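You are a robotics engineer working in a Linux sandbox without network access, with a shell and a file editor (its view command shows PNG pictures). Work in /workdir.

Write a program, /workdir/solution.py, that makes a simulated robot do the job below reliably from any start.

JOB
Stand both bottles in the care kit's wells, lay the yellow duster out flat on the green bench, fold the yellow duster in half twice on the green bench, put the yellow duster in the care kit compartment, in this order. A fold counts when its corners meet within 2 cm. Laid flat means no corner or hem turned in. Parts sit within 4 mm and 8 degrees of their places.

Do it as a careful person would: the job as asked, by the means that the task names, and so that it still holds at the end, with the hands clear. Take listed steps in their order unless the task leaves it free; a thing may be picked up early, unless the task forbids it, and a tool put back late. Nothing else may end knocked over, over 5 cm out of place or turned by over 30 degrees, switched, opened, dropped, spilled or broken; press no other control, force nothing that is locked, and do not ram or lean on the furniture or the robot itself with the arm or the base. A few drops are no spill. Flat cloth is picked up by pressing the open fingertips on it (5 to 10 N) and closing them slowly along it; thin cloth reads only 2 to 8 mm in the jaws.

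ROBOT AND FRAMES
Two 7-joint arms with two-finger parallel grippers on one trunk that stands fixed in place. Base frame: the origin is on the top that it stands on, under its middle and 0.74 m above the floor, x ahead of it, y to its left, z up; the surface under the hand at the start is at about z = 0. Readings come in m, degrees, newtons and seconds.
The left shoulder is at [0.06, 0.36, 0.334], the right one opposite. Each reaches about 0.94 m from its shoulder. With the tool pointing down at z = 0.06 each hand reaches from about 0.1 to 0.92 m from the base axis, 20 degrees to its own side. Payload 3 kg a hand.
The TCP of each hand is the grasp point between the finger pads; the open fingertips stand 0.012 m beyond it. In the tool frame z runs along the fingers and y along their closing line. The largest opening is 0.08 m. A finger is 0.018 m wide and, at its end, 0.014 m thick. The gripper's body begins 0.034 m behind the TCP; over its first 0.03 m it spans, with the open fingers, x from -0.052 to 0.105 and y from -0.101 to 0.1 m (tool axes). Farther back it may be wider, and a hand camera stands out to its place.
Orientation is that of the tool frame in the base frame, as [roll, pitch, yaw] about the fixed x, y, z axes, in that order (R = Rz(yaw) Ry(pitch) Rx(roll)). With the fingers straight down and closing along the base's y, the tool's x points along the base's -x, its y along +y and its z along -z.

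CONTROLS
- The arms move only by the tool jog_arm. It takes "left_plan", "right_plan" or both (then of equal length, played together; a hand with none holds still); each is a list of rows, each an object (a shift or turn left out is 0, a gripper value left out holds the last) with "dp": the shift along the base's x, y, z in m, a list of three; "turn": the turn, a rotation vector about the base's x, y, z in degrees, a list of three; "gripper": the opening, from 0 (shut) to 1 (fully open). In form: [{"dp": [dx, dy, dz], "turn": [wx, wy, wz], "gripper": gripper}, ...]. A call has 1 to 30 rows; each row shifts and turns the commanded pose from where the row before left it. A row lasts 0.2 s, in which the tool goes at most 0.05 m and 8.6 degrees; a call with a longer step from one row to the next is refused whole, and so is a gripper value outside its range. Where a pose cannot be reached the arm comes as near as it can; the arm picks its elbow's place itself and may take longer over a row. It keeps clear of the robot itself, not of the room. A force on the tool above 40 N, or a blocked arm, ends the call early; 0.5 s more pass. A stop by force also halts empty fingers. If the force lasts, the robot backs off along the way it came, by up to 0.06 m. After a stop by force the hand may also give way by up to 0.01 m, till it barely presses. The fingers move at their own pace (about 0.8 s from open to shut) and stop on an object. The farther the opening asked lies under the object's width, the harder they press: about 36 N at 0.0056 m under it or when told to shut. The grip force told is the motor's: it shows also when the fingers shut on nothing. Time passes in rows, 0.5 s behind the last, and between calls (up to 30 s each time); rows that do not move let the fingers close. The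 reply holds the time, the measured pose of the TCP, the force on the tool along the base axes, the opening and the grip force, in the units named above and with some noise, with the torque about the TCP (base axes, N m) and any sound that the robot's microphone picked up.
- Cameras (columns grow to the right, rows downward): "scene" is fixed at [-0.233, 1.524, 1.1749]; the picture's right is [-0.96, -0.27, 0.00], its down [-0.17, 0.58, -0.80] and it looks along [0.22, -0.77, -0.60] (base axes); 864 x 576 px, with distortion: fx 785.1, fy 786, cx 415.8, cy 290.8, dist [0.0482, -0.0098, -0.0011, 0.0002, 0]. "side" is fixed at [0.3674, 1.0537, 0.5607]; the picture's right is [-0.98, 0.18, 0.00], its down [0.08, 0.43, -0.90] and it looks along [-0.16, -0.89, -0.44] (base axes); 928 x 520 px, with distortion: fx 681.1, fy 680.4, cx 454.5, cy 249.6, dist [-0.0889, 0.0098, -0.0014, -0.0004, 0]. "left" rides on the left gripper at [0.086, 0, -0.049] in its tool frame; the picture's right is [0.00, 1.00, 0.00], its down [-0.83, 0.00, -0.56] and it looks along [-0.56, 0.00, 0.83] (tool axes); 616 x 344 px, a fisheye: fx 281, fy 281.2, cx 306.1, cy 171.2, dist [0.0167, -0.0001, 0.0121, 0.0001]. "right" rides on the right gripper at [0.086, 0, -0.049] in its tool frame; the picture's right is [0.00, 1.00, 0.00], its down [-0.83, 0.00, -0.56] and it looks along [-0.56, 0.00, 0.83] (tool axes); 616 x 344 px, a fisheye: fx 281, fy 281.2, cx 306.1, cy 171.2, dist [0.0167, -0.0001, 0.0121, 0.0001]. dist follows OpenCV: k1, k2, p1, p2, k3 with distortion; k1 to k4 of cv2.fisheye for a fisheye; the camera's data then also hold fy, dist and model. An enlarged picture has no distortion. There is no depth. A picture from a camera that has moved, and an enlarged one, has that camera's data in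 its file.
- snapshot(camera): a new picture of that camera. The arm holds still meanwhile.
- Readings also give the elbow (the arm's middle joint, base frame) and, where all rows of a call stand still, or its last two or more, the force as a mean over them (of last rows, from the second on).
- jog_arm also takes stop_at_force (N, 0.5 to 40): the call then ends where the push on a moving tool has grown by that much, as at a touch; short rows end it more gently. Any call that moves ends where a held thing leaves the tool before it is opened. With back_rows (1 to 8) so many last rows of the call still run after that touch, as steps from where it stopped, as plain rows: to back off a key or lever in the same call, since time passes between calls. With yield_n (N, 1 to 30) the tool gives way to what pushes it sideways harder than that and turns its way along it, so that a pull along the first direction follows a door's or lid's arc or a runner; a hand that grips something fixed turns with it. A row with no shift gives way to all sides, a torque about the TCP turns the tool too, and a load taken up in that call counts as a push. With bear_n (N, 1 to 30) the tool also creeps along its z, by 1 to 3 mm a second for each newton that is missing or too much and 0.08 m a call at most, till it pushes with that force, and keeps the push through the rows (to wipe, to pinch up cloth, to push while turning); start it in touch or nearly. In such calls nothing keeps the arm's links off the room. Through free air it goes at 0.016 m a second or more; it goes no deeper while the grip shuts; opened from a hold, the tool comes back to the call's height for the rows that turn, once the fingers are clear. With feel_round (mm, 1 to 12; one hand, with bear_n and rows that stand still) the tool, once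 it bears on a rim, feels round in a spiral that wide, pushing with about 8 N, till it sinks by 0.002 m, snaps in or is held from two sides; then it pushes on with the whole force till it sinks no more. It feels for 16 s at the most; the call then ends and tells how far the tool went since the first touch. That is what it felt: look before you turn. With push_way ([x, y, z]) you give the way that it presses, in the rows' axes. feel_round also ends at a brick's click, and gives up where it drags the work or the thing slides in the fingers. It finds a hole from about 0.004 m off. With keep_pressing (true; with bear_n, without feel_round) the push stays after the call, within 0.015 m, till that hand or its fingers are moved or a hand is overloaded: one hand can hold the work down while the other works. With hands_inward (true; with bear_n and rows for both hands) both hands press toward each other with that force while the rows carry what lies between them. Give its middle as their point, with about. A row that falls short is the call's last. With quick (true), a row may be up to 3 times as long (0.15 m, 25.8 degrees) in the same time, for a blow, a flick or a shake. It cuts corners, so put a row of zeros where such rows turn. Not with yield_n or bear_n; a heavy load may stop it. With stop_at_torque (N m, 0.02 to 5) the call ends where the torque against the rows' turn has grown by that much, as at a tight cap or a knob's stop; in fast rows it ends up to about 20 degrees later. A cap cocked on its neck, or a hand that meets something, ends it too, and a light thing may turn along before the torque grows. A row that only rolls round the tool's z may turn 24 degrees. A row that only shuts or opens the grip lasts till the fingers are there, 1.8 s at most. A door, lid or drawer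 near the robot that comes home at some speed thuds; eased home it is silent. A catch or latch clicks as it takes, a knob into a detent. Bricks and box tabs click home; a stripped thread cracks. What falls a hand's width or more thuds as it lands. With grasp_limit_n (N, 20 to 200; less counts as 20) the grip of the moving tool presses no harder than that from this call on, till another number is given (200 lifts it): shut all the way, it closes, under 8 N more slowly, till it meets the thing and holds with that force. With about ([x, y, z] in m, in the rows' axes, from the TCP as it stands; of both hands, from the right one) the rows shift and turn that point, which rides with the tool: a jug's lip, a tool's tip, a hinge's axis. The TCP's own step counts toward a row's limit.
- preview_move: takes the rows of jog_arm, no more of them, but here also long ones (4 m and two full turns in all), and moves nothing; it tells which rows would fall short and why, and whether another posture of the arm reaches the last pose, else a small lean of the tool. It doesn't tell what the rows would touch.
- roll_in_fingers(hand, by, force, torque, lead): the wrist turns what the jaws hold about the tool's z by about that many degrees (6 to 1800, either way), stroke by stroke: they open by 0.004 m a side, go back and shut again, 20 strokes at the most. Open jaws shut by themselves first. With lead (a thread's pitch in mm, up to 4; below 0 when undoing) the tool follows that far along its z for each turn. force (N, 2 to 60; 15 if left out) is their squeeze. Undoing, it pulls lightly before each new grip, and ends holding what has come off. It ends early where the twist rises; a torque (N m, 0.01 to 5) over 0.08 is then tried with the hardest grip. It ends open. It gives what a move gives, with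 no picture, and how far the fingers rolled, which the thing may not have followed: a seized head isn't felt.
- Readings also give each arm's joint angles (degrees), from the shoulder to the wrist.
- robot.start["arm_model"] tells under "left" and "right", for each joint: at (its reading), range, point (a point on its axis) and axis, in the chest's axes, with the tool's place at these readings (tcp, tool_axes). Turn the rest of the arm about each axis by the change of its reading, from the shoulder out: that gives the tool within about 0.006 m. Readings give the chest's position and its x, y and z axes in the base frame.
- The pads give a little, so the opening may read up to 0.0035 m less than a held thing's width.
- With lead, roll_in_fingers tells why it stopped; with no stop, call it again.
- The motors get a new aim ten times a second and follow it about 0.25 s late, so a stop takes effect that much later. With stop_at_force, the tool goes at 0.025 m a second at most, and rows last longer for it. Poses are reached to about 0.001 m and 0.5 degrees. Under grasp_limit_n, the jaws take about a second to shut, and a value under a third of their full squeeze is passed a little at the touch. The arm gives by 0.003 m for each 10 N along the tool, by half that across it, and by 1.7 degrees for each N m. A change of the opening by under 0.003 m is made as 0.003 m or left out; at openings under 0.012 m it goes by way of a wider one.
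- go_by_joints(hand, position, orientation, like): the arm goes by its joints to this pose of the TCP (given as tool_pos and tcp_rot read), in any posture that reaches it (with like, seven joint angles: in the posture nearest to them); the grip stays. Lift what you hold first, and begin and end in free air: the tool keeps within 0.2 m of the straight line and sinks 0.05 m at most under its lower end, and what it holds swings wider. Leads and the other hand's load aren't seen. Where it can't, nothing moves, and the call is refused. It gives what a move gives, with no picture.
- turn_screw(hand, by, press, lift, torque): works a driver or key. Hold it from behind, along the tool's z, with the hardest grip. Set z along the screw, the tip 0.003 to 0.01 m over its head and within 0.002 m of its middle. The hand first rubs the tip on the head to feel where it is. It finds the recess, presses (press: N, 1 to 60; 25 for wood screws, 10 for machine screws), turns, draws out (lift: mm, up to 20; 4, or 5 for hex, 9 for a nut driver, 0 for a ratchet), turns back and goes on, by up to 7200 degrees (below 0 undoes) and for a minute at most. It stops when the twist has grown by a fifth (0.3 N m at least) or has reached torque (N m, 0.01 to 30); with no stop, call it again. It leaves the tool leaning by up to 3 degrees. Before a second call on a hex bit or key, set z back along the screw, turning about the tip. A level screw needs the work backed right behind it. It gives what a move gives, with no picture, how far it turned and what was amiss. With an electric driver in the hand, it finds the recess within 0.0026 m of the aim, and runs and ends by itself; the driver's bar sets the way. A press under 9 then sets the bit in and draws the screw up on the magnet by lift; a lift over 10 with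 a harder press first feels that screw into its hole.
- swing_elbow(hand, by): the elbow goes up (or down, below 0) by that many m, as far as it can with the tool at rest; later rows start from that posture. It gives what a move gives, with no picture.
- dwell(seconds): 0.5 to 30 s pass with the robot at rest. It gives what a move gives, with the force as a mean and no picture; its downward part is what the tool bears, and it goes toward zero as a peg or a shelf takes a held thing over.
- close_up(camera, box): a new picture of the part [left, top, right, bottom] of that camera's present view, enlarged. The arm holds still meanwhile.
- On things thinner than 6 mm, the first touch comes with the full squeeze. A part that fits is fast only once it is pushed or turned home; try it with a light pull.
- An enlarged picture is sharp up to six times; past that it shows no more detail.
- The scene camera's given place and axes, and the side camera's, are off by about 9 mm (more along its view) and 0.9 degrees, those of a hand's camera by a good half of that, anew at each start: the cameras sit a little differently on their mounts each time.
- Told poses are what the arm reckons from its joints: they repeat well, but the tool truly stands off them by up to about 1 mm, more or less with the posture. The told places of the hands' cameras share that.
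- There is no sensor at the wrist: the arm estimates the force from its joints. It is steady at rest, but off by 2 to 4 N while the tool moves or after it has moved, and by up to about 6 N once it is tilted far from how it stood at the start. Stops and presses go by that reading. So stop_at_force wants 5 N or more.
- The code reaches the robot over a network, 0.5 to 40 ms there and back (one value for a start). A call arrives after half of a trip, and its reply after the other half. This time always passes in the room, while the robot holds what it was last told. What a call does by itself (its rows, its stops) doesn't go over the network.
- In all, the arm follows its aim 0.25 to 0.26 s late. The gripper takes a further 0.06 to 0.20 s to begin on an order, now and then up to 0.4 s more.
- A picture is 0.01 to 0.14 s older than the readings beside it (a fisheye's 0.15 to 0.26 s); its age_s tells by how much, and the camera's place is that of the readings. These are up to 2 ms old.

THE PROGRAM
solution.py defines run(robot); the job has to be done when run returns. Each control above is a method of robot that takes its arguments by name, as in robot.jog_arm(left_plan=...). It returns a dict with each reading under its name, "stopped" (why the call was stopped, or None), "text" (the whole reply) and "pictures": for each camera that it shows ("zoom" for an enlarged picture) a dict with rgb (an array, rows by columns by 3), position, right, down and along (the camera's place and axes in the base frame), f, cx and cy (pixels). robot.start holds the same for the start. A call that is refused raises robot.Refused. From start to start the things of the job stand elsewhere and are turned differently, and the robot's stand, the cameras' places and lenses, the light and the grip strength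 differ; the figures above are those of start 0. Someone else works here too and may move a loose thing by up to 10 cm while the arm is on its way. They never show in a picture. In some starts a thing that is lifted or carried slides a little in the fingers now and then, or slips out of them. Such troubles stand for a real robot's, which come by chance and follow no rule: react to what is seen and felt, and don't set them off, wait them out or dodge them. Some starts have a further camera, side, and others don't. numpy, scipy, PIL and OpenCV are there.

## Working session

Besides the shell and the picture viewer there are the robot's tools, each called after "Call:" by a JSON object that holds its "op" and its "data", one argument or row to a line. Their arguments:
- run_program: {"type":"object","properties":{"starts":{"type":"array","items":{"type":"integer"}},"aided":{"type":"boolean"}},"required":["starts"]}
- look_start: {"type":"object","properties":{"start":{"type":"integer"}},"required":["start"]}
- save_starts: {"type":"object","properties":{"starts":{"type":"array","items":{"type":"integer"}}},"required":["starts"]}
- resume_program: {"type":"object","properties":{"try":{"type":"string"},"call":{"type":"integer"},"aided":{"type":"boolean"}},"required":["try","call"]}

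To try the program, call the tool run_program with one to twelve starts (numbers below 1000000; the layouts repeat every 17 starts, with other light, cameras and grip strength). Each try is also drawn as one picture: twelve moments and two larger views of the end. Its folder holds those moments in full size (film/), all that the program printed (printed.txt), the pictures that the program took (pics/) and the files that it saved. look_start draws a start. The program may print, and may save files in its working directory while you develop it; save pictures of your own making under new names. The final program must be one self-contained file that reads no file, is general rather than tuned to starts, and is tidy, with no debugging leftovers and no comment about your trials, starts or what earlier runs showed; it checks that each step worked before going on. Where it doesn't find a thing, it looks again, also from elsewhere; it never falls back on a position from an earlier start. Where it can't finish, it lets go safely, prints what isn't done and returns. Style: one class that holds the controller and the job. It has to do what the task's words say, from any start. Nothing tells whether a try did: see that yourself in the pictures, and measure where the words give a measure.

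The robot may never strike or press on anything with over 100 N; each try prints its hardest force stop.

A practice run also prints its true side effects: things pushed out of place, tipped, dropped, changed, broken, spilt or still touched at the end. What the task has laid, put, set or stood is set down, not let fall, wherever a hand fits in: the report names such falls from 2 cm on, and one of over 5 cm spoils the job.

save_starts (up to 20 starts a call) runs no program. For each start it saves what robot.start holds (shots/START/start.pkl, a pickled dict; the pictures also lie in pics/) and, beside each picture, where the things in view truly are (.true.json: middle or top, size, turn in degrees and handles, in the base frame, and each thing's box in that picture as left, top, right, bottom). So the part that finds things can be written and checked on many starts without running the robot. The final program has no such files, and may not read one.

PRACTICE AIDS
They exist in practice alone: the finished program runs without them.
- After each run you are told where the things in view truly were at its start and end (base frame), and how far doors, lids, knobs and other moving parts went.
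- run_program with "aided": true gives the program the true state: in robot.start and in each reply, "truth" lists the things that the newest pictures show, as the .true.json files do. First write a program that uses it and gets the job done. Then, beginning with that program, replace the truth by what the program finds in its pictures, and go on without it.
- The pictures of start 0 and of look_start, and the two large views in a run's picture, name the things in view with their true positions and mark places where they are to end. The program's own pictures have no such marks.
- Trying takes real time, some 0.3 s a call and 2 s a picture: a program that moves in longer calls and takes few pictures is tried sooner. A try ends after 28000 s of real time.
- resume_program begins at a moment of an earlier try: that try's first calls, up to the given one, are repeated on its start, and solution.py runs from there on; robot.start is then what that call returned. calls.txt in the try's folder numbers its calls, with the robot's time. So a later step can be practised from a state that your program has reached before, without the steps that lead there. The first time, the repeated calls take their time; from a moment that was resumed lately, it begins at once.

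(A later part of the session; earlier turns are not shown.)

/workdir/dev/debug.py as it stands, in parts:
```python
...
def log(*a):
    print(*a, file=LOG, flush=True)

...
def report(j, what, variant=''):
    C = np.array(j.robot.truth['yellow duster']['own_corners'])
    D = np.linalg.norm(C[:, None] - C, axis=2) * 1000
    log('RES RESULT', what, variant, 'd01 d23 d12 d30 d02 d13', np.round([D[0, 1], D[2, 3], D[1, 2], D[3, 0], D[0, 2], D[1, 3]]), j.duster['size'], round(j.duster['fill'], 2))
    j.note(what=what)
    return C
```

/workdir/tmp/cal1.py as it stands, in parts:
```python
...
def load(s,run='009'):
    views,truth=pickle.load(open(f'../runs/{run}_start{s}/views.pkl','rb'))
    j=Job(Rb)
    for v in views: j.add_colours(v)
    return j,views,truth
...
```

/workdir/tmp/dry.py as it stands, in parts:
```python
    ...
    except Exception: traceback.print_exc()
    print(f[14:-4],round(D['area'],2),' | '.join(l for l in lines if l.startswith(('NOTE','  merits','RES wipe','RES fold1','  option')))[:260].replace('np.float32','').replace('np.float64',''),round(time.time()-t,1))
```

```bash
cd /workdir && for f in runs/0[2-7]*/log.txt; do r=$(grep "RES RESULT" $f | grep -v before | sed 's/RES RESULT //; s/d01 d23 d12 d30 d02 d13//' | cut -c1-90 | tr '\n' ';' | tr -s ' '); [ -n "$r" ] && echo "$(echo $f | cut -d/ -f2): $r"; done | grep -v 076_ | cut -c1-330
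```

```text
021_start13: F1 [317. 314. 4. 6. 318. 313.] [0.162 0.324] 0.97;
022_start13: F1 [318. 315. 5. 6. 319. 314.] [0.161 0.323] 0.97;
023_start13: F2 [ 51. 7. 80. 133. 129. 83.] [0.189 0.192] 0.79;
024_start13: F2 [19. 12. 99. 87. 95. 94.] [0.17 0.175] 0.86;
025_start13: F2 [30. 20. 38. 2. 21. 30.] [0.161 0.167] 0.94;
029_start13: F2 [20. 17. 10. 8. 14. 20.] [0.161 0.163] 0.95;
030_start13: F2 [ 9. 22. 8. 19. 6. 27.] [0.164 0.165] 0.94;
032_start13: F2 [21. 21. 6. 24. 19. 21.] [0.164 0.171] 0.88;
033_start13: F2 [128. 72. 60. 6. 76. 126.] [0.161 0.169] 0.93;
034_start13: F2 [146. 52. 92. 5. 55. 143.] [0.165 0.167] 0.92;
035_start13: F2 [21. 11. 7. 12. 22. 11.] [0.157 0.168] 0.94;
036_start13: F2 [25. 33. 6. 9. 28. 31.] [0.167 0.17 ] 0.9;
037_start13: F2 [98. 94. 5. 15. 98. 96.] [0.154 0.164] 0.77;
038_start13: F2 [ 8. 47. 4. 41. 8. 49.] [0.16 0.163] 0.95;
039_start13: F2 [38. 42. 4. 10. 38. 41.] [0.158 0.165] 0.93;
040_start13: F2 [ 4. 50. 2. 49. 3. 49.] [0.161 0.163] 0.95;
041_start13: F2 [ 6. 33. 6. 27. 8. 33.] [0.16 0.165] 0.94;
042_start13: F2 [ 4. 21. 3. 19. 5. 20.] [0.162 0.165] 0.95;
043_start13: F2 [ 3. 31. 7. 38. 10. 35.] [0.166 0.17 ] 0.91;
044_start13: F2 [ 3. 27. 8. 31. 9. 33.] [0.164 0.169] 0.93;
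045_start13: F2 [29. 32. 5. 21. 26. 35.] [0.166 0.178] 0.9;
050_start13: F2 [ 94. 38. 18. 109. 94. 25.] [0.167 0.174] 0.93;
051_start13: F2 [36. 34. 5. 5. 37. 35.] [0.144 0.162] 0.97;
052_start13: F2 [66. 60. 4. 9. 68. 59.] [0.161 0.163] 0.97;
053_start13: F2 [65. 66. 4. 6. 66. 65.] [0.159 0.163] 0.96;
054_start13: F2 [ 9. 9. 5. 10. 8. 9.] [0.164 0.166] 0.95;
055_start13: F1 [-0.019 -1. ] [299. 309. 56. 55. 312. 306.] [0.161 0.319] 0.97;F2 [-1. 0.002] [301. 316. 55. 52. 315. 309.] [0.161 0.327] 0.91;PUT [192. 162. 24. 68. 193. 168.] [0.157 0.197] 0.83;
056_start13: F1 [0.019 1. ] [315. 311. 12. 20. 318. 308.] [0.144 0.328] 0.96;F2 [-0.999 0.032] [168. 61. 18. 101. 157. 69.] [0.157 0.172] 0.9;
057_start13: PUT [108. 31. 11. 86. 107. 31.] [0.166 0.203] 0.68;
059_start13: PUT [13. 7. 4. 10. 10. 10.] [0.164 0.17 ] 0.92;SET [13. 7. 4. 11. 11. 9.] [0.165 0.169] 0.93;
060_start13: beak [317. 307. 313. 310. 445. 436.] [0.32 0.32] 0.97;beak [280. 269. 65. 55. 317. 238.] [0.104 0.316] 0.62;
061_start13: beak [317. 307. 313. 310. 445. 436.] [0.319 0.322] 0.96;beak [294. 287. 289. 277. 437. 373.] [0.309 0.319] 0.9;side [252. 280. 269. 275. 415. 342.] [0.308 0.311] 0.79;side [275. 283. 255. 257. 403. 353.] [0.285 0.313] 0.89;wide [311. 263. 314. 287. 426. 403.] [0.315 0.315] 0.89;end [278. 309. 303. 314. 420. 430.] [0
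063_start13: F1 [318. 317. 4. 5. 320. 316.] [0.163 0.323] 0.96;F2 [51. 20. 5. 33. 52. 19.] [0.147 0.162] 0.96;
064_start13: F2 [15. 16. 4. 7. 15. 17.] [0.163 0.164] 0.96;F2 [16. 16. 4. 6. 15. 17.] [0.162 0.165] 0.95;F2 [16. 15. 2. 4. 15. 15.] [0.163 0.165] 0.93;F2 [16. 15. 3. 5. 15. 15.] [0.163 0.165] 0.95;
065_start0: F1 [299. 313. 28. 7. 319. 294.] [0.161 0.323] 0.96;F2 [28. 8. 28. 14. 12. 34.] [0.165 0.167] 0.95;F2 [28. 7. 27. 14. 13. 33.] [0.164 0.167] 0.96;F2 [26. 3. 27. 13. 12. 30.] [0.147 0.166] 0.83;F2 [27. 4. 27. 11. 12. 30.] [0.129 0.171] 0.87;F2 [27. 3. 28. 11. 12. 29.] [0.131 0.174] 0.83;F2 [28. 4. 28. 12. 13. 30.] [0.1
065_start3: F1 [302. 316. 26. 6. 321. 297.] [0.163 0.322] 0.98;F2 [116. 22. 25. 134. 141. 29.] [0.167 0.168] 0.87;
065_start4: F1 [298. 311. 21. 7. 314. 295.] [0.16 0.318] 0.97;F2 [35. 35. 22. 13. 46. 26.] [0.163 0.164] 0.87;
065_start5: F1 [317. 309. 2. 15. 317. 309.] [0.163 0.322] 0.96;F2 [32. 9. 2. 31. 30. 8.] [0.16 0.162] 0.97;F2 [32. 8. 2. 30. 30. 8.] [0.161 0.163] 0.97;F2 [6. 6. 2. 5. 4. 6.] [0.165 0.17 ] 0.84;F2 [13. 8. 5. 6. 9. 10.] [0.163 0.169] 0.91;
065_start6: F1 [ 7. 4. 316. 319. 322. 313.] [0.161 0.324] 0.97;F2 [10. 5. 26. 27. 31. 22.] [0.153 0.167] 0.92;F2 [17. 5. 19. 27. 31. 17.] [0.152 0.166] 0.93;F2 [14. 8. 30. 27. 35. 22.] [0.158 0.168] 0.83;F2 [15. 7. 28. 26. 33. 22.] [0.158 0.165] 0.87;
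065_start7: F1 [ 9. 8. 315. 314. 320. 309.] [0.16 0.325] 0.97;F2 [63. 11. 67. 13. 19. 58.] [0.167 0.169] 0.92;
068_start1: F1 [ 66. 4. 286. 304. 307. 284.] [0.16 0.32] 0.95;F1 [316. 299. 21. 39. 335. 281.] [0.165 0.334] 0.93;
068_start10: F1 [ 26. 13. 300. 314. 321. 294.] [0.161 0.324] 0.97;F2 [154. 13. 215. 73. 82. 212.] [0.167 0.189] 0.86;F2 [211. 11. 209. 16. 6. 209.] [0.162 0.187] 0.88;F2 [212. 9. 209. 12. 5. 210.] [0.161 0.189] 0.87;F2 [209. 11. 198. 33. 23. 196.] [0.173 0.183] 0.84;F2 [208. 10. 198. 31. 22. 197.] [0.174 0.181] 0.84;F2 [201. 11.
068_start14: F1 [ 24. 33. 306. 304. 318. 294.] [0.176 0.321] 0.97;F2 [20. 33. 51. 52. 64. 50.] [0.159 0.178] 0.97;F2 [24. 30. 13. 9. 33. 19.] [0.163 0.176] 0.96;F2 [25. 30. 16. 8. 34. 19.] [0.163 0.177] 0.96;F2 [26. 32. 16. 9. 34. 20.] [0.164 0.177] 0.96;F2 [26. 31. 16. 9. 34. 20.] [0.163 0.177] 0.96;F2 [27. 31. 16. 9. 33. 21.] 
068_start15: F1 [ 12. 8. 312. 317. 319. 310.] [0.162 0.324] 0.98;F2 [12. 5. 77. 80. 85. 73.] [0.156 0.168] 0.93;F2 [ 7. 23. 1. 26. 6. 22.] [0.166 0.171] 0.91;F2 [ 6. 18. 28. 16. 25. 15.] [0.166 0.173] 0.93;F2 [ 6. 16. 28. 16. 25. 16.] [0.166 0.172] 0.94;F2 [ 5. 13. 28. 17. 25. 18.] [0.165 0.172] 0.94;F2 [ 6. 12. 28. 18. 25. 19.]
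068_start3: F1 [ 40. 21. 301. 300. 314. 285.] [0.159 0.32 ] 0.94;
068_start4: F1 [ 9. 4. 312. 315. 318. 310.] [0.162 0.322] 0.96;F2 [ 9. 168. 67. 225. 73. 224.] [0.171 0.202] 0.82;F2 [ 7. 225. 17. 221. 10. 221.] [0.161 0.198] 0.87;F2 [ 8. 228. 14. 223. 9. 223.] [0.162 0.201] 0.85;F2 [ 7. 227. 22. 222. 15. 222.] [0.161 0.199] 0.86;F2 [ 7. 227. 20. 222. 13. 223.] [0.161 0.201] 0.85;F2 [ 7. 230. 
068_start8: F1 [312. 315. 3. 8. 314. 313.] [0.163 0.323] 0.95;F2 [70. 49. 22. 8. 50. 70.] [0.159 0.163] 0.96;F2 [ 9. 12. 12. 7. 11. 12.] [0.164 0.167] 0.95;F2 [ 8. 13. 9. 7. 12. 7.] [0.163 0.166] 0.95;
068_start9: F1 [314. 315. 17. 35. 297. 332.] [0.169 0.331] 0.91;F2 [152. 85. 87. 35. 68. 158.] [0.161 0.17 ] 0.93;F2 [101. 72. 57. 37. 49. 110.] [0.162 0.17 ] 0.9;F2 [67. 56. 42. 37. 33. 80.] [0.163 0.171] 0.92;F2 [63. 45. 43. 39. 22. 81.] [0.162 0.171] 0.92;F2 [64. 44. 45. 38. 21. 81.] [0.163 0.17 ] 0.91;F2 [62. 44. 45. 42. 19.
070_start13: strip [318. 315. 5. 6. 319. 314.] [0.162 0.324] 0.97;strip [283. 280. 13. 6. 276. 287.] [0.158 0.326] 0.88;strip [230. 194. 38. 7. 199. 226.] [0.156 0.314] 0.79;
071_start13: strip [318. 315. 5. 6. 319. 314.] [0.163 0.324] 0.97;strip [231. 218. 36. 14. 205. 244.] [0.16 0.321] 0.84;
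072_start13: PUT [17. 7. 12. 5. 11. 13.] [0.156 0.168] 0.76;
073_start100: F1 [310. 313. 315. 309. 442. 440.] [0.315 0.318] 0.98;F1 [312. 313. 316. 276. 430. 430.] [0.313 0.321] 0.93;F1 [314. 319. 6. 3. 319. 314.] [0.162 0.322] 0.95;F2 [70. 73. 7. 8. 76. 69.] [0.161 0.168] 0.96;F2 [ 8. 35. 6. 37. 3. 33.] [0.161 0.162] 0.96;F2 [ 8. 34. 6. 35. 4. 32.] [0.161 0.162] 0.95;F2 [ 9. 32. 6. 34. 4
073_start101: F1 [ 7. 14. 313. 312. 313. 312.] [0.16 0.318] 0.97;F2 [12. 14. 98. 93. 94. 96.] [0.159 0.161] 0.96;F2 [22. 8. 23. 10. 8. 22.] [0.162 0.162] 0.97;F2 [26. 8. 27. 10. 7. 25.] [0.162 0.167] 0.94;F2 [17. 8. 16. 10. 5. 18.] [0.164 0.166] 0.94;F2 [16. 7. 15. 9. 5. 18.] [0.163 0.169] 0.94;F2 [16. 7. 15. 9. 5. 18.] [0.163 0
073_start102: F1 [314. 319. 10. 26. 304. 329.] [0.161 0.329] 0.94;F2 [ 57. 159. 11. 125. 47. 166.] [0.158 0.164] 0.95;F2 [ 16. 153. 12. 158. 25. 160.] [0.163 0.163] 0.93;F2 [ 9. 159. 11. 170. 18. 166.] [0.163 0.163] 0.93;F2 [ 8. 156. 12. 166. 18. 163.] [0.164 0.164] 0.94;F2 [ 10. 157. 10. 169. 19. 162.] [0.162 0.164] 0.93;F2 [ 1
073_start104: F1 [ 4. 13. 316. 310. 319. 307.] [0.162 0.322] 0.97;F2 [ 6. 13. 71. 64. 72. 62.] [0.142 0.174] 0.9;F2 [18. 4. 14. 12. 11. 11.] [0.165 0.165] 0.94;F2 [13. 5. 12. 12. 12. 9.] [0.164 0.165] 0.94;F2 [14. 4. 12. 11. 11. 10.] [0.164 0.165] 0.95;F2 [16. 6. 17. 35. 30. 23.] [0.167 0.184] 0.87;
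073_start105: F1 [314. 315. 4. 5. 317. 312.] [0.163 0.322] 0.97;F2 [ 85. 128. 4. 45. 89. 124.] [0.171 0.176] 0.91;F2 [ 29. 111. 4. 85. 33. 109.] [0.17 0.175] 0.92;F2 [ 26. 110. 4. 86. 29. 108.] [0.169 0.174] 0.93;F2 [ 28. 109. 3. 84. 31. 107.] [0.17 0.173] 0.92;F2 [ 25. 108. 3. 86. 28. 106.] [0.17 0.174] 0.92;F2 [ 26. 108. 3. 85
073_start106: F1 [316. 317. 27. 15. 331. 301.] [0.163 0.33 ] 0.94;F2 [65. 50. 23. 15. 62. 50.] [0.163 0.173] 0.91;F2 [55. 48. 20. 15. 59. 41.] [0.163 0.174] 0.88;F2 [54. 48. 19. 14. 59. 40.] [0.163 0.174] 0.89;F2 [52. 47. 19. 14. 58. 39.] [0.159 0.173] 0.91;F2 [53. 48. 20. 14. 57. 40.] [0.156 0.174] 0.86;F2 [54. 47. 21. 13. 57. 
073_start107: F1 [ 23. 9. 311. 314. 321. 304.] [0.161 0.323] 0.97;F2 [ 23. 97. 52. 146. 65. 136.] [0.162 0.172] 0.93;F2 [ 10. 109. 8. 112. 4. 112.] [0.161 0.169] 0.94;F2 [ 10. 118. 5. 117. 5. 119.] [0.162 0.169] 0.94;F2 [10. 31. 5. 32. 5. 32.] [0.162 0.171] 0.93;F2 [10. 27. 5. 27. 5. 26.] [0.161 0.17 ] 0.93;F2 [ 9. 23. 4. 25. 5.
073_start108: F1 [315. 318. 6. 4. 321. 312.] [0.162 0.321] 0.96;F2 [85. 90. 5. 4. 90. 85.] [0.165 0.172] 0.93;F2 [13. 30. 6. 20. 14. 25.] [0.16 0.168] 0.96;F2 [12. 29. 7. 21. 11. 24.] [0.161 0.166] 0.96;F2 [12. 26. 6. 21. 10. 22.] [0.161 0.166] 0.96;F2 [11. 26. 6. 21. 8. 23.] [0.163 0.166] 0.95;F2 [12. 26. 6. 22. 9. 23.] [0.163 
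073_start109: F1 [306. 308. 310. 291. 437. 421.] [0.315 0.318] 0.96;F1 [313. 315. 10. 3. 315. 313.] [0.163 0.323] 0.96;F2 [57. 71. 10. 16. 61. 67.] [0.144 0.176] 0.9;F2 [14. 19. 7. 13. 18. 20.] [0.148 0.165] 0.95;F2 [ 6. 16. 7. 14. 12. 16.] [0.162 0.163] 0.92;F2 [ 9. 16. 6. 12. 13. 16.] [0.161 0.164] 0.92;F2 [32. 27. 4. 14. 35. 
073_start110: F1 [ 8. 5. 317. 316. 318. 315.] [0.161 0.322] 0.97;F2 [32. 5. 82. 60. 61. 82.] [0.159 0.161] 0.98;F2 [15. 5. 20. 12. 12. 23.] [0.159 0.161] 0.98;F2 [12. 5. 12. 8. 9. 14.] [0.16 0.161] 0.95;F2 [32. 28. 58. 25. 30. 39.] [0.147 0.148] 0.73;F1 [ 25. 8. 314. 318. 313. 319.] [0.16 0.318] 0.94;F2 [25. 10. 84. 79. 85. 81.]
074_start13: F2 [12. 15. 9. 5. 18. 8.] [0.162 0.163] 0.97;
075_start13: F2 [15. 11. 7. 3. 12. 14.] [0.164 0.169] 0.94;F2 [16. 12. 8. 3. 12. 15.] [0.165 0.169] 0.94;IN [13. 11. 10. 7. 8. 17.] [0.168 0.178] 0.83;
```

```bash
cd /workdir && awk '/def fold_again/,/drop_cloth/' runs/073_start100/solution.py | cut -c1-200; ls dev
```

```text
    def fold_again(self, strip, crease):
        """Turns the strip's far end over onto its near one. Returns the direction in which it went."""
        by_x = strip['quad'][np.argsort(-strip['quad'][:, 0])]
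        starts, ends = (pair[np.argsort(-pair[:, 1])] for pair in (by_x[:2], by_x[2:]))
        forward = unit(np.sum(ends - starts, axis=0))
        legs = self.page_turn(starts, ends, [0.024 if SIDE[hand] * crease[1] > 0 else 0.019 for hand in HANDS])
        self.note('fold2', legs[0], min(self.margins(h, [l[h] for l in legs]).min() for h in HANDS) * 1000)
        if (self.travel(self.above(legs[0], 0.04)) and self.reachable(legs) and self.pinch(legs[0], 0.016, forward, depth=0.0038)
                and self.move({**shut(legs)[1], 'step': 0.012}, *shut(legs[2:]), step=0.025)):
            self.move(*({hand: tipped(changed(pose, pose[:2] + forward * ahead, z, opening=opening), forward, tip)
                         for hand, pose in legs[-1].items()} for ahead, z, tip, opening in (
                (0.006, 0.045, 0, 0.018), (0.014, 0.043, 5, 0.03), (0.014, 0.043, 5, 0.03), (0.006, TRAVEL_HEIGHT, 5, 0.03))))
            self.duster_place = 0.25 * starts.mean(axis=0) + 0.75 * ends.mean(axis=0)
        self.drop_cloth()
base0.py
base1.py
base2.py
base3.py
build.sh
debug.py
e_all.py
e_all_resume.py
e_bottle.py
e_flat.py
e_fold.py
e_land.py
e_pinch.py
e_put.py
e_study.py
e_study_f2.py
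e_study_land.py
e_study_put.py
e_study_turn.py
e_survey.py
e_tmp.py
fake.py
lg.py
mkstate.py
mont.py
seq.py
side.py
starts.py
state.py
state_ear.py
state_flap.py
state_flat.py
state_packet.py
state_strip.py
```

```bash
cd /workdir/tmp && cat > f2c.py <<'E'
import glob,pickle,re,numpy as np,sys
np.set_printoptions(precision=0,suppress=True,linewidth=200)
for d in sorted(sum((glob.glob(g) for g in sys.argv[1:]),[])):
    land=None
    for l in open(d+'/log.txt'):
        if l.startswith('RES landing'):
            v=[float(x) for x in re.findall(r'-?\d+\.?\d*',l)]; land=np.array(v[1:3]),np.array(v[3:5])
        if l.startswith('RES note') and l.split()[3]=='fold2':
            n=int(l.split()[2])
            try: A,B=(np.array(pickle.load(open(f'{d}/n{k:02d}.pkl','rb'))['truth']['own_corners']) for k in (n,n+1))
            except Exception: continue
            fw,end=land; side=np.array([-fw[1],fw[0]])
            mid=A.mean(0)
            print(d[-12:], n)
            for i in np.lexsort((A[:,2],A[:,0]>mid[0])):
                print('    ',i,'front' if A[i,0]>mid[0] else 'rear ', 'before',(A[i]-[mid[0],mid[1],0])*1000,'after',np.array([(B[i,:2]-end)@fw,(B[i,:2]-end)@side,B[i,2]])*1000)
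E
python3 f2c.py '../runs/07[456]*'
```

```text
Traceback (most recent call last):
  File "/workdir/tmp/f2c.py", line 12, in <module>
    fw,end=land; side=np.array([-fw[1],fw[0]])
    ^^^^^^
TypeError: cannot unpack non-iterable NoneType object
```

```bash
cd /workdir/tmp && sed -i 's/    land=None/    land=np.array([1,0]),np.array([0.45,0])/' f2c.py && python3 f2c.py '../runs/07[456]*'; grep -h "RES landing" ../runs/076*/log.txt; cat ../dev/e_study_f2.py | head -70
```

```text
/074_start13 2
     1 rear  before [-158.    1.    1.] after [ -7. -38.   1.]
     2 rear  before [-159.   -2.    5.] after [-14. -44.   1.]
     0 front before [160.   2.   1.] after [  4. -42.   2.]
     3 front before [156.  -3.   1.] after [  0. -39.   4.]
/075_start13 2
     1 rear  before [-158.    1.    1.] after [-102.  -96.    4.]
     2 rear  before [-159.   -2.    5.] after [-96. -98.   7.]
     0 front before [160.   2.   1.] after [ -95. -109.    3.]
     3 front before [156.  -3.   1.] after [ -94. -107.    1.]
076_start204 16
     2 rear  before [-160.   -1.    2.] after [-111.   97.   14.]
     1 rear  before [-156.    1.   10.] after [-99.  99.  17.]
     3 front before [158.  -1.   1.] after [-122.   89.    1.]
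     0 front before [158.   1.   3.] after [-93. 115.   1.]
076_start205 8
     2 rear  before [-156.   -5.    1.] after [-127.  -87.    4.]
     3 rear  before [-161.   15.    1.] after [-121.  -84.    5.]
     1 front before [163.  -1.   1.] after [-130.  -76.    1.]
     0 front before [154.  -8.   3.] after [-105.  -92.    1.]
076_start205 20
     0 rear  before [-160.   24.    1.] after [-122.  -80.    1.]
     3 rear  before [-156.    6.    3.] after [-105.  -91.    6.]
     1 front before [156. -15.   1.] after [-109.  -89.    1.]
     2 front before [161. -16.   3.] after [ -66. -115.    1.]
076_start206 18
     1 rear  before [-149.   -4.    2.] after [ -70. -107.    3.]
     0 rear  before [-163.    1.    3.] after [ -91. -104.    6.]
     2 front before [162.   9.   1.] after [-94. -93.   1.]
     3 front before [150.  -7.   1.] after [-99. -96.   3.]
076_start207 13
     2 rear  before [-161.    0.    1.] after [-126.  -89.    3.]
     3 rear  before [-155.   -3.    1.] after [-112.  -92.    5.]
     1 front before [156.   3.   1.] after [-126.  -91.    1.]
     0 front before [159.   0.   5.] after [-118.  -97.    1.]
076_start212 8
     0 rear  before [-160.    2.    1.] after [-142.  -74.    1.]
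     3 rear  before [-152.   -2.    3.] after [-127.  -82.    6.]
     1 front before [156.   1.   1.] after [-126.  -81.    1.]
     2 front before [156.  -0.   6.] after [-114.  -85.    1.]
076_start213 13
     2 rear  before [-160.   -9.    1.] after [-93.  87.   1.]
     3 rear  before [-155.   -5.    2.] after [-91.  87.   3.]
     1 front before [157.   7.   1.] after [-91.  54.   1.]
     0 front before [159.   8.   3.] after [-62. 101.   1.]
076_start218 30
     0 rear  before [-160.    5.    1.] after [-135.  -75.    2.]
     1 rear  before [-157.    4.    6.] after [-121.  -83.    8.]
     3 front before [158.  -5.   1.] after [-120.  -79.    1.]
     2 front before [159.  -5.   3.] after [-111.  -82.    1.]
076_start219 20
     0 rear  before [-159.    3.    1.] after [-136.  -78.    1.]
     1 rear  before [-155.   -1.    9.] after [-121.  -86.   12.]
     3 front before [157.  -0.   1.] after [-130.  -75.    1.]
     2 front before [157.  -1.   3.] after [-113.  -88.    1.]
076_start220 30
     0 rear  before [-160.    1.    1.] after [-105.  -97.    6.]
     3 rear  before [-155.   -2.   10.] after [-89. -98.  14.]
     1 front before [157.   1.   1.] after [-117. -106.    1.]
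     2 front before [159.  -1.   3.] after [ -98. -116.    1.]
RES landing 0.1 [1. 0.] [0.44 0.  ]
RES landing 2.0 [1. 0.] [0.41 0.  ]
RES landing 2.0 [1. 0.] [0.41 0.  ]
RES landing 0.1 [1. 0.] [0.45 0.  ]
RES landing 0.1 [1. 0.] [0.45 0.  ]
RES landing 0.1 [1. 0.] [0.45 0.  ]
RES landing 0.1 [1. 0.] [0.44 0.  ]
RES landing 0.1 [1. 0.] [0.44 0.  ]
RES landing 0.5 [ 0.866 -0.5  ] [0.49 0.18]
RES landing 0.1 [1. 0.] [0.45 0.  ]

def variant():
    import os, re
    return int(re.search(r'(\d+)_start', os.getcwd()).group(1)) if re.search(r'(\d+)_start', os.getcwd()) else 0

def side(j, tag, save=True, hand=RIGHT):
    j.peeks = getattr(j, 'peeks', 0) + 1
    j.move({h: j.aim[h] for h in HANDS}, {'rows': 1})
    p = j.measured(hand); q = p[:3].copy(); q[2] = q[2] / 2 if q[2] > 0.05 else 0.01
    v = j.picture(hand, q, 330)
    if save: cv2.imwrite(f'g{j.peeks:03d}_{tag}.jpg', v['rgb'][..., ::-1])
    C = np.array(j.robot.truth['yellow duster']['own_corners'])
    D = np.linalg.norm(C[:, None] - C, axis=2).max()
    log('RES side', tag, np.round((C - [p[0], p[1], 0]) * 1000).astype(int).tolist(), round(D * 1000), p[:3], [j.state[h + '_opening'] for h in HANDS], [np.round(j.state[h + '_joint angles'])[[2, 4, 5]] for h in HANDS], round(time.time() - j.robot.t0))

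def run(robot):
    j = resumed(robot); j.peeking = False
    V = [dict(w=0.074, o=0.0075, i=0.025, step=0.047, tip=27), dict(w=0.074, o=0.0075, i=0.025, step=0.024, tip=27), dict(w=0.076, o=0.007, i=0.023, step=0.047, tip=12)][(variant() - 41) % 3]
    log('RES variant', V)
    d = j.see_duster()
    inset, w = V['i'], V['w']
    f = d['frame']; x = f[:, 0].mean(); y0, y1 = np.sort(f[:, 1])[:2].mean(), np.sort(f[:, 1])[2:].mean(); L = d['size'][1]
    poses = {LEFT: pose_of((x, y1 - 0.016), 0.014, -90, -18, 0, w), RIGHT: pose_of((x, y0 + inset), 0.014, 90, -18, 0, w)}
    j.hover(j.above(poses, 0.05))
    pressed = j.press(poses, 0.016, 0.003)
    j.move({h: changed(p, opening=V['o']) for h, p in pressed.items()}, {'rows': 4})
    side(j, 'pinched')
    Lh = (L - w) / 2 + 0.016
    F = np.array([1.0, 0])
    def at(dx, z, tip=V['tip']):
        return {h: tipped(changed(p, xy=p[:2] + [dx, 0], z=z, opening=V['o']), F, tip) for h, p in poses.items()}
    j.move(at(0, 0.04, 5), at(-0.005, 0.09, 15), at(-0.03, Lh + 0.02, 27), {**at(-0.15, Lh + 0.02, 27), 'step': 0.02}, at(-0.15, Lh + 0.012, 27), step=0.012)
    side(j, 'hang')
    j.move(at(-0.015, Lh - 0.018), at(0.02, Lh - 0.045), at(0.065, 0.048, 27), {**at(0.078, 0.038, 27), 'step': 0.01}, step=V['step'])
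    side(j, 'laid')
    ends = {h: j.aim[h] for h in HANDS}
    j.move({h: changed(p, opening=0.024) for h, p in ends.items()}, {'rows': 2},
           {**{h: changed(p, xy=p[:2] + F * 0.045, z=p[2], opening=0.024) for h, p in ends.items()}, 'step': 0.01})
    side(j, 'opened')
    j.move({h: tipped(changed(j.aim[h], z=0.12), F, -10) for h in HANDS})
    j.duster_place = np.array([x + 0.04, (y0 + y1) / 2])
    j.see_duster()
    report(j, 'F2')
```

```bash
cd /workdir && for r in 041 042 043 044 045 040; do echo == $r; grep -E "RES (side|variant|RESULT)|^touch|l[0-9]+ .*r[0-9]+ .*0.01[5-8][0-9]*\] F" runs/${r}_start13/log.txt | sed 's/array//g; s/np.float64//g' | cut -c1-200; done; echo; grep -B4 "RES pinch" runs/076_start207/log.txt | grep -E "[lr]9 " | cut -c1-200 | head; grep -B5 "RES pinch" runs/076_start207/log.txt | grep -B1 -E "[lr]9 " | grep -oE " t=[0-9.]+" | tr '\n' ' '
```

```text
== 041
RES variant {'w': 0.074, 'o': 0.0075, 'i': 0.025, 'step': 0.047, 'tip': 27}
touch {'left': (0.0029), 'right': (0.0034)}
  #8 jog_arm rt=20 t=368.3 | l1 [0.399, 0.0995, 0.0161] F=[-0.6, -0.1, 7.5] o=0.0738 g=0.1 | r1 [0.3993, -0.0226, 0.017] F=[-0.5, -1.1, 4.5] o=0.0736 g=0.0
  #9 jog_arm rt=32 t=371.6 | l5 [0.3992, 0.0992, 0.0161] F=[-0.5, 0.0, 6.8] o=0.0064 g=2.4 | r5 [0.3992, -0.0224, 0.017] F=[-0.5, -0.8, 5.6] o=0.0069 g=2.3
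  #10 jog_arm rt=35 t=372.5 | l2 [0.3992, 0.0992, 0.0161] F=[-0.4, 0.1, 6.8] o=0.0064 g=2.8 | r2 [0.3992, -0.0224, 0.017] F=[-0.4, -0.8, 5.5] o=0.0069 g=2.5
RES side pinched [[133, -17, 1], [-124, -17, 1], [-125, -18, 5], [125, -20, 2]] 258 [ 0.399 -0.022  0.017] [0.0064, 0.0069] [([33., -0., -7.]), ([17., 69.,  4.])] 37
RES side hang [[16, -22, 12], [-15, -18, 14], [-20, -22, 19], [17, -24, 24]] 37 [ 0.249 -0.023  0.155] [0.0069, 0.0064] [([118.,  16.,  35.]), ([10., 51., 44.])] 65
RES side laid [[-120, -23, 1], [-126, -21, 1], [-126, -24, 6], [-94, -30, 1]] 33 [ 0.477 -0.023  0.039] [0.0069, 0.0064] [([43., -2., 41.]), ([-1., 41., 50.])] 80
RES side opened [[-165, -23, 1], [-171, -21, 1], [-171, -24, 6], [-139, -30, 1]] 33 [ 0.522 -0.023  0.04 ] [0.0239, 0.0235] [([41., -3., 46.]), ([-2., 38., 55.])] 94
RES RESULT F2  d01 d23 d12 d30 d02 d13 [ 6. 33.  6. 27.  8. 33.] [0.16  0.165] 0.94
== 042
RES variant {'w': 0.074, 'o': 0.0075, 'i': 0.025, 'step': 0.024, 'tip': 27}
touch {'left': (0.0028), 'right': (0.0038)}
  #8 jog_arm rt=25 t=367.8 | l1 [0.3994, 0.0998, 0.0162] F=[-0.9, -0.3, 3.0] o=0.0738 g=0.1 | r1 [0.3999, -0.0232, 0.0167] F=[-2.9, -1.5, 11.8] o=0.0736 g=0.1
  #9 jog_arm rt=37 t=370.7 | l5 [0.4, 0.0996, 0.016] F=[0.0, -0.4, 5.8] o=0.0062 g=1.8 | r5 [0.4003, -0.0227, 0.0169] F=[-0.6, -1.3, 10.1] o=0.0074 g=0.7
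  #10 jog_arm rt=40 t=371.7 | l2 [0.4, 0.0996, 0.016] F=[-0.1, -0.3, 5.9] o=0.0062 g=2.4 | r2 [0.4003, -0.0227, 0.0169] F=[-0.6, -1.3, 10.3] o=0.0074 g=0.7
RES side pinched [[130, -17, 1], [-124, -15, 1], [-125, -16, 5], [125, -19, 3]] 255 [ 0.4   -0.023  0.017] [0.0062, 0.0074] [([33., -0., -7.]), ([17., 70.,  4.])] 42
RES side hang [[-2, -19, 7], [-22, -16, 11], [-27, -20, 17], [9, -21, 17]] 36 [ 0.249 -0.023  0.152] [0.0078, 0.0074] [([118.,  15.,  35.]), ([10., 52., 44.])] 72
RES side laid [[-126, -24, 1], [-126, -22, 3], [-127, -22, 7], [-108, -30, 1]] 21 [ 0.477 -0.022  0.037] [0.0078, 0.0074] [([43., -1., 41.]), ([-1., 40., 50.])] 94
RES side opened [[-171, -24, 1], [-171, -21, 3], [-172, -22, 6], [-153, -30, 1]] 21 [ 0.522 -0.023  0.037] [0.0237, 0.0244] [([41., -3., 46.]), ([-2., 38., 54.])] 107
RES RESULT F2  d01 d23 d12 d30 d02 d13 [ 4. 21.  3. 19.  5. 20.] [0.162 0.165] 0.95
== 043
RES variant {'w': 0.076, 'o': 0.007, 'i': 0.023, 'step': 0.047, 'tip': 12}
touch {'left': (0.0026), 'right': (0.0035)}
  #8 jog_arm rt=25 t=367.1 | l1 [0.3979, 0.099, 0.0162] F=[-1.5, -0.1, 3.3] o=0.0759 g=0.3 | r1 [0.3996, -0.0255, 0.0171] F=[-1.0, -3.0, 3.7] o=0.0757 g=0.2
  #9 jog_arm rt=41 t=370.4 | l5 [0.3986, 0.0983, 0.016] F=[-1.0, -0.2, 3.5] o=0.0099 g=13.4 | r5 [0.3999, -0.0252, 0.0171] F=[-0.4, -1.4, 7.0] o=0.0071 g=0.0
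  #10 jog_arm rt=46 t=371.3 | l2 [0.3986, 0.0983, 0.016] F=[-0.9, -0.3, 3.6] o=0.0099 g=13.9 | r2 [0.3999, -0.0252, 0.0171] F=[-0.5, -1.4, 6.9] o=0.0071 g=0.0
RES side pinched [[126, -19, 1], [-122, -18, 1], [-122, -19, 5], [123, -19, 3]] 248 [ 0.4   -0.025  0.017] [0.0099, 0.0071] [([34.,  2., -7.]), ([16., 71.,  5.])] 48
RES side hang [[-14, -10, 4], [-19, -10, 8], [-26, -13, 16], [-5, -8, 17]] 22 [ 0.25  -0.026  0.151] [0.0069, 0.0074] [([118.,  17.,  35.]), ([ 9., 51., 44.])] 81
RES side laid [[-131, -8, 1], [-131, -11, 2], [-127, -15, 6], [-98, -24, 1]] 37 [ 0.477 -0.026  0.038] [0.0069, 0.0074] [([41.,  2., 41.]), ([ 0., 40., 50.])] 97
RES side opened [[-177, -8, 1], [-176, -11, 2], [-172, -15, 6], [-143, -24, 1]] 38 [ 0.522 -0.026  0.038] [0.0239, 0.0244] [([39., -0., 46.]), ([-1., 37., 54.])] 112
RES RESULT F2  d01 d23 d12 d30 d02 d13 [ 3. 31.  7. 38. 10. 35.] [0.166 0.17 ] 0.91
== 044
RES variant {'slide': False, 'w': 0.05, 'o': 0.008, 'up': 0.052}
touch {'left': (0.0029), 'right': (0.0036)}
  #8 jog_arm rt=31 t=367.7 | l1 [0.3992, 0.0997, 0.0161] F=[-1.4, -0.4, 3.7] o=0.0741 g=0.3 | r1 [0.3991, -0.0226, 0.0167] F=[-1.4, -0.4, 12.7] o=0.0736 g=0.0
  #9 jog_arm rt=47 t=370.8 | l5 [0.3999, 0.0991, 0.0161] F=[-0.4, -1.0, 5.7] o=0.0076 g=0.6 | r5 [0.3997, -0.0226, 0.0168] F=[0.8, -0.2, 10.2] o=0.0076 g=0.2
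RES RESULT F2  d01 d23 d12 d30 d02 d13 [ 3. 27.  8. 31.  9. 33.] [0.164 0.169] 0.93
touch {'right': (0.0035)}
== 045
RES variant {'slide': True, 'w': 0.05, 'o': 0.008, 'up': 0.066}
touch {'left': (0.003), 'right': (0.0035)}
  #8 jog_arm rt=28 t=368.2 | l1 [0.3977, 0.0997, 0.0166] F=[-1.2, 0.6, 0.9] o=0.0738 g=0.0 | r1 [0.3998, -0.0229, 0.0167] F=[-0.5, -3.0, 10.6] o=0.0736 g=0.1
  #9 jog_arm rt=43 t=371.3 | l5 [0.3979, 0.0995, 0.0173] F=[-1.7, 0.5, 2.7] o=0.0122 g=22.9 | r5 [0.3999, -0.0226, 0.0168] F=[-1.0, -0.5, 10.1] o=0.0074 g=0.6
RES RESULT F2  d01 d23 d12 d30 d02 d13 [29. 32.  5. 21. 26. 35.] [0.166 0.178] 0.9
touch {'right': (0.0051)}
== 040
RES variant {'w': 0.072, 'o': 0.008, 'i': 0.026}
touch {'left': (0.003), 'right': (0.0034)}
  #8 jog_arm rt=25 t=367.4 | l1 [0.3994, 0.0994, 0.0159] F=[-1.9, 0.3, 10.7] o=0.072 g=0.1 | r1 [0.3994, -0.0212, 0.017] F=[-2.2, -2.2, 3.5] o=0.0718 g=0.0
  #9 jog_arm rt=41 t=370.7 | l5 [0.3996, 0.0989, 0.0161] F=[-0.8, 0.2, 4.3] o=0.0076 g=0.4 | r5 [0.3992, -0.0211, 0.017] F=[1.1, 0.7, 6.1] o=0.0076 g=2.1
  #10 jog_arm rt=45 t=371.6 | l2 [0.3997, 0.0989, 0.0161] F=[-0.9, -0.2, 4.8] o=0.0076 g=0.9 | r2 [0.3992, -0.0211, 0.017] F=[1.2, 0.5, 5.9] o=0.0076 g=2.3
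RES side pinched [[131, -19, 1], [-124, -19, 1], [-126, -20, 5], [126, -22, 2]] 257 [ 0.399 -0.021  0.017] [0.0076, 0.0076] [([32., -2., -7.]), ([18., 70.,  4.])] 47
RES side hang [[5, -22, 15], [-16, -19, 22], [-21, -22, 27], [7, -26, 29]] 29 [ 0.369 -0.021  0.163] [0.0074, 0.0071] [([87., 17., 47.]), ([ 4., 40., 52.])] 74
RES side laid [[-119, -25, 1], [-120, -22, 3], [-120, -24, 4], [-76, -1, 1]] 50 [ 0.476 -0.022  0.039] [0.0074, 0.0071] [([43., -2., 41.]), ([-0., 40., 50.])] 91
RES side opened [[-165, -26, 1], [-166, -23, 3], [-166, -25, 4], [-122, -2, 1]] 50 [ 0.522 -0.021  0.039] [0.0244, 0.0242] [([41., -3., 47.]), ([-1., 38., 55.])] 103
RES RESULT F2  d01 d23 d12 d30 d02 d13 [ 4. 50.  2. 49.  3. 49.] [0.161 0.163] 0.95

  #73 jog_arm rt=317 t=133.3 | l9 [0.4971, 0.1396, 0.014] F=[0.2, -0.7, 0.1] o=0.0044 g=5.8
  #89 jog_arm rt=407 t=163.4 | l9 [0.4345, 0.1571, 0.0151] F=[1.9, -0.5, 5.5] o=0.003 g=26.4
  #104 jog_arm rt=532 t=201.0 | l9 [0.3749, 0.1826, 0.016] F=[1.3, -1.7, 5.2] o=0.003 g=6.0 | r9 [0.3688, -0.1047, 0.016] F=[0.7, -0.3, 6.1] o=0.0033 g=6.9
  #124 jog_arm rt=613 t=230.6 | l9 [0.341, 0.1393, 0.0148] F=[2.5, -0.4, 1.7] o=0.05 g=0.1
  #126 jog_arm rt=628 t=234.8 | l9 [0.3434, 0.1395, 0.0146] F=[1.2, -1.7, 3.6] o=0.0107 g=25.6
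  #141 jog_arm rt=715 t=268.2 | l9 [0.471, 0.2111, 0.0171] F=[1.8, -0.3, 5.1] o=0.0033 g=5.0 | r9 [0.3739, -0.0546, 0.0158] F=[0.2, -1.1, 6.8] o=0.0033 g=9.3
  #165 jog_arm rt=833 t=313.1 | l9 [0.4912, 0.1368, 0.0155] F=[1.5, -1.4, 3.4] o=0.0037 g=26.1 | r9 [0.3263, -0.0416, 0.016] F=[-1.3, 0.5, -0.2] o=0.003 g=6.8
  #171 jog_arm rt=868 t=325.2 | l9 [0.4916, 0.1357, 0.0155] F=[-0.9, -0.2, 7.0] o=0.0041 g=25.9
  #177 jog_arm rt=903 t=336.8 | l9 [0.4908, 0.1355, 0.0155] F=[2.1, -0.3, 6.1] o=0.0041 g=26.4
  #201 jog_arm rt=1027 t=378.4 | l9 [0.4778, 0.0176, 0.0145] F=[2.1, 1.8, 1.5] o=0.0111 g=1.1 | r9 [0.2494, -0.096, 0.0167] F=[0.7, 0.3, 0.4] o=0.0104 g=0.1
 t=96.0  t=120.8  t=133.3  t=158.4  t=159.1  t=163.4  t=188.0  t=201.0  t=228.3  t=230.6  t=231.3  t=234.8  t=260.1  t=268.2  t=305.1  t=313.1  t=321.1  t=325.2  t=333.2  t=336.8  t=376.3  t=378.4  t=448.9  t=456.9  t=503.3  t=512.4  t=881.6  t=882.3  t=890.4  t=917.4  t=925.5 
```

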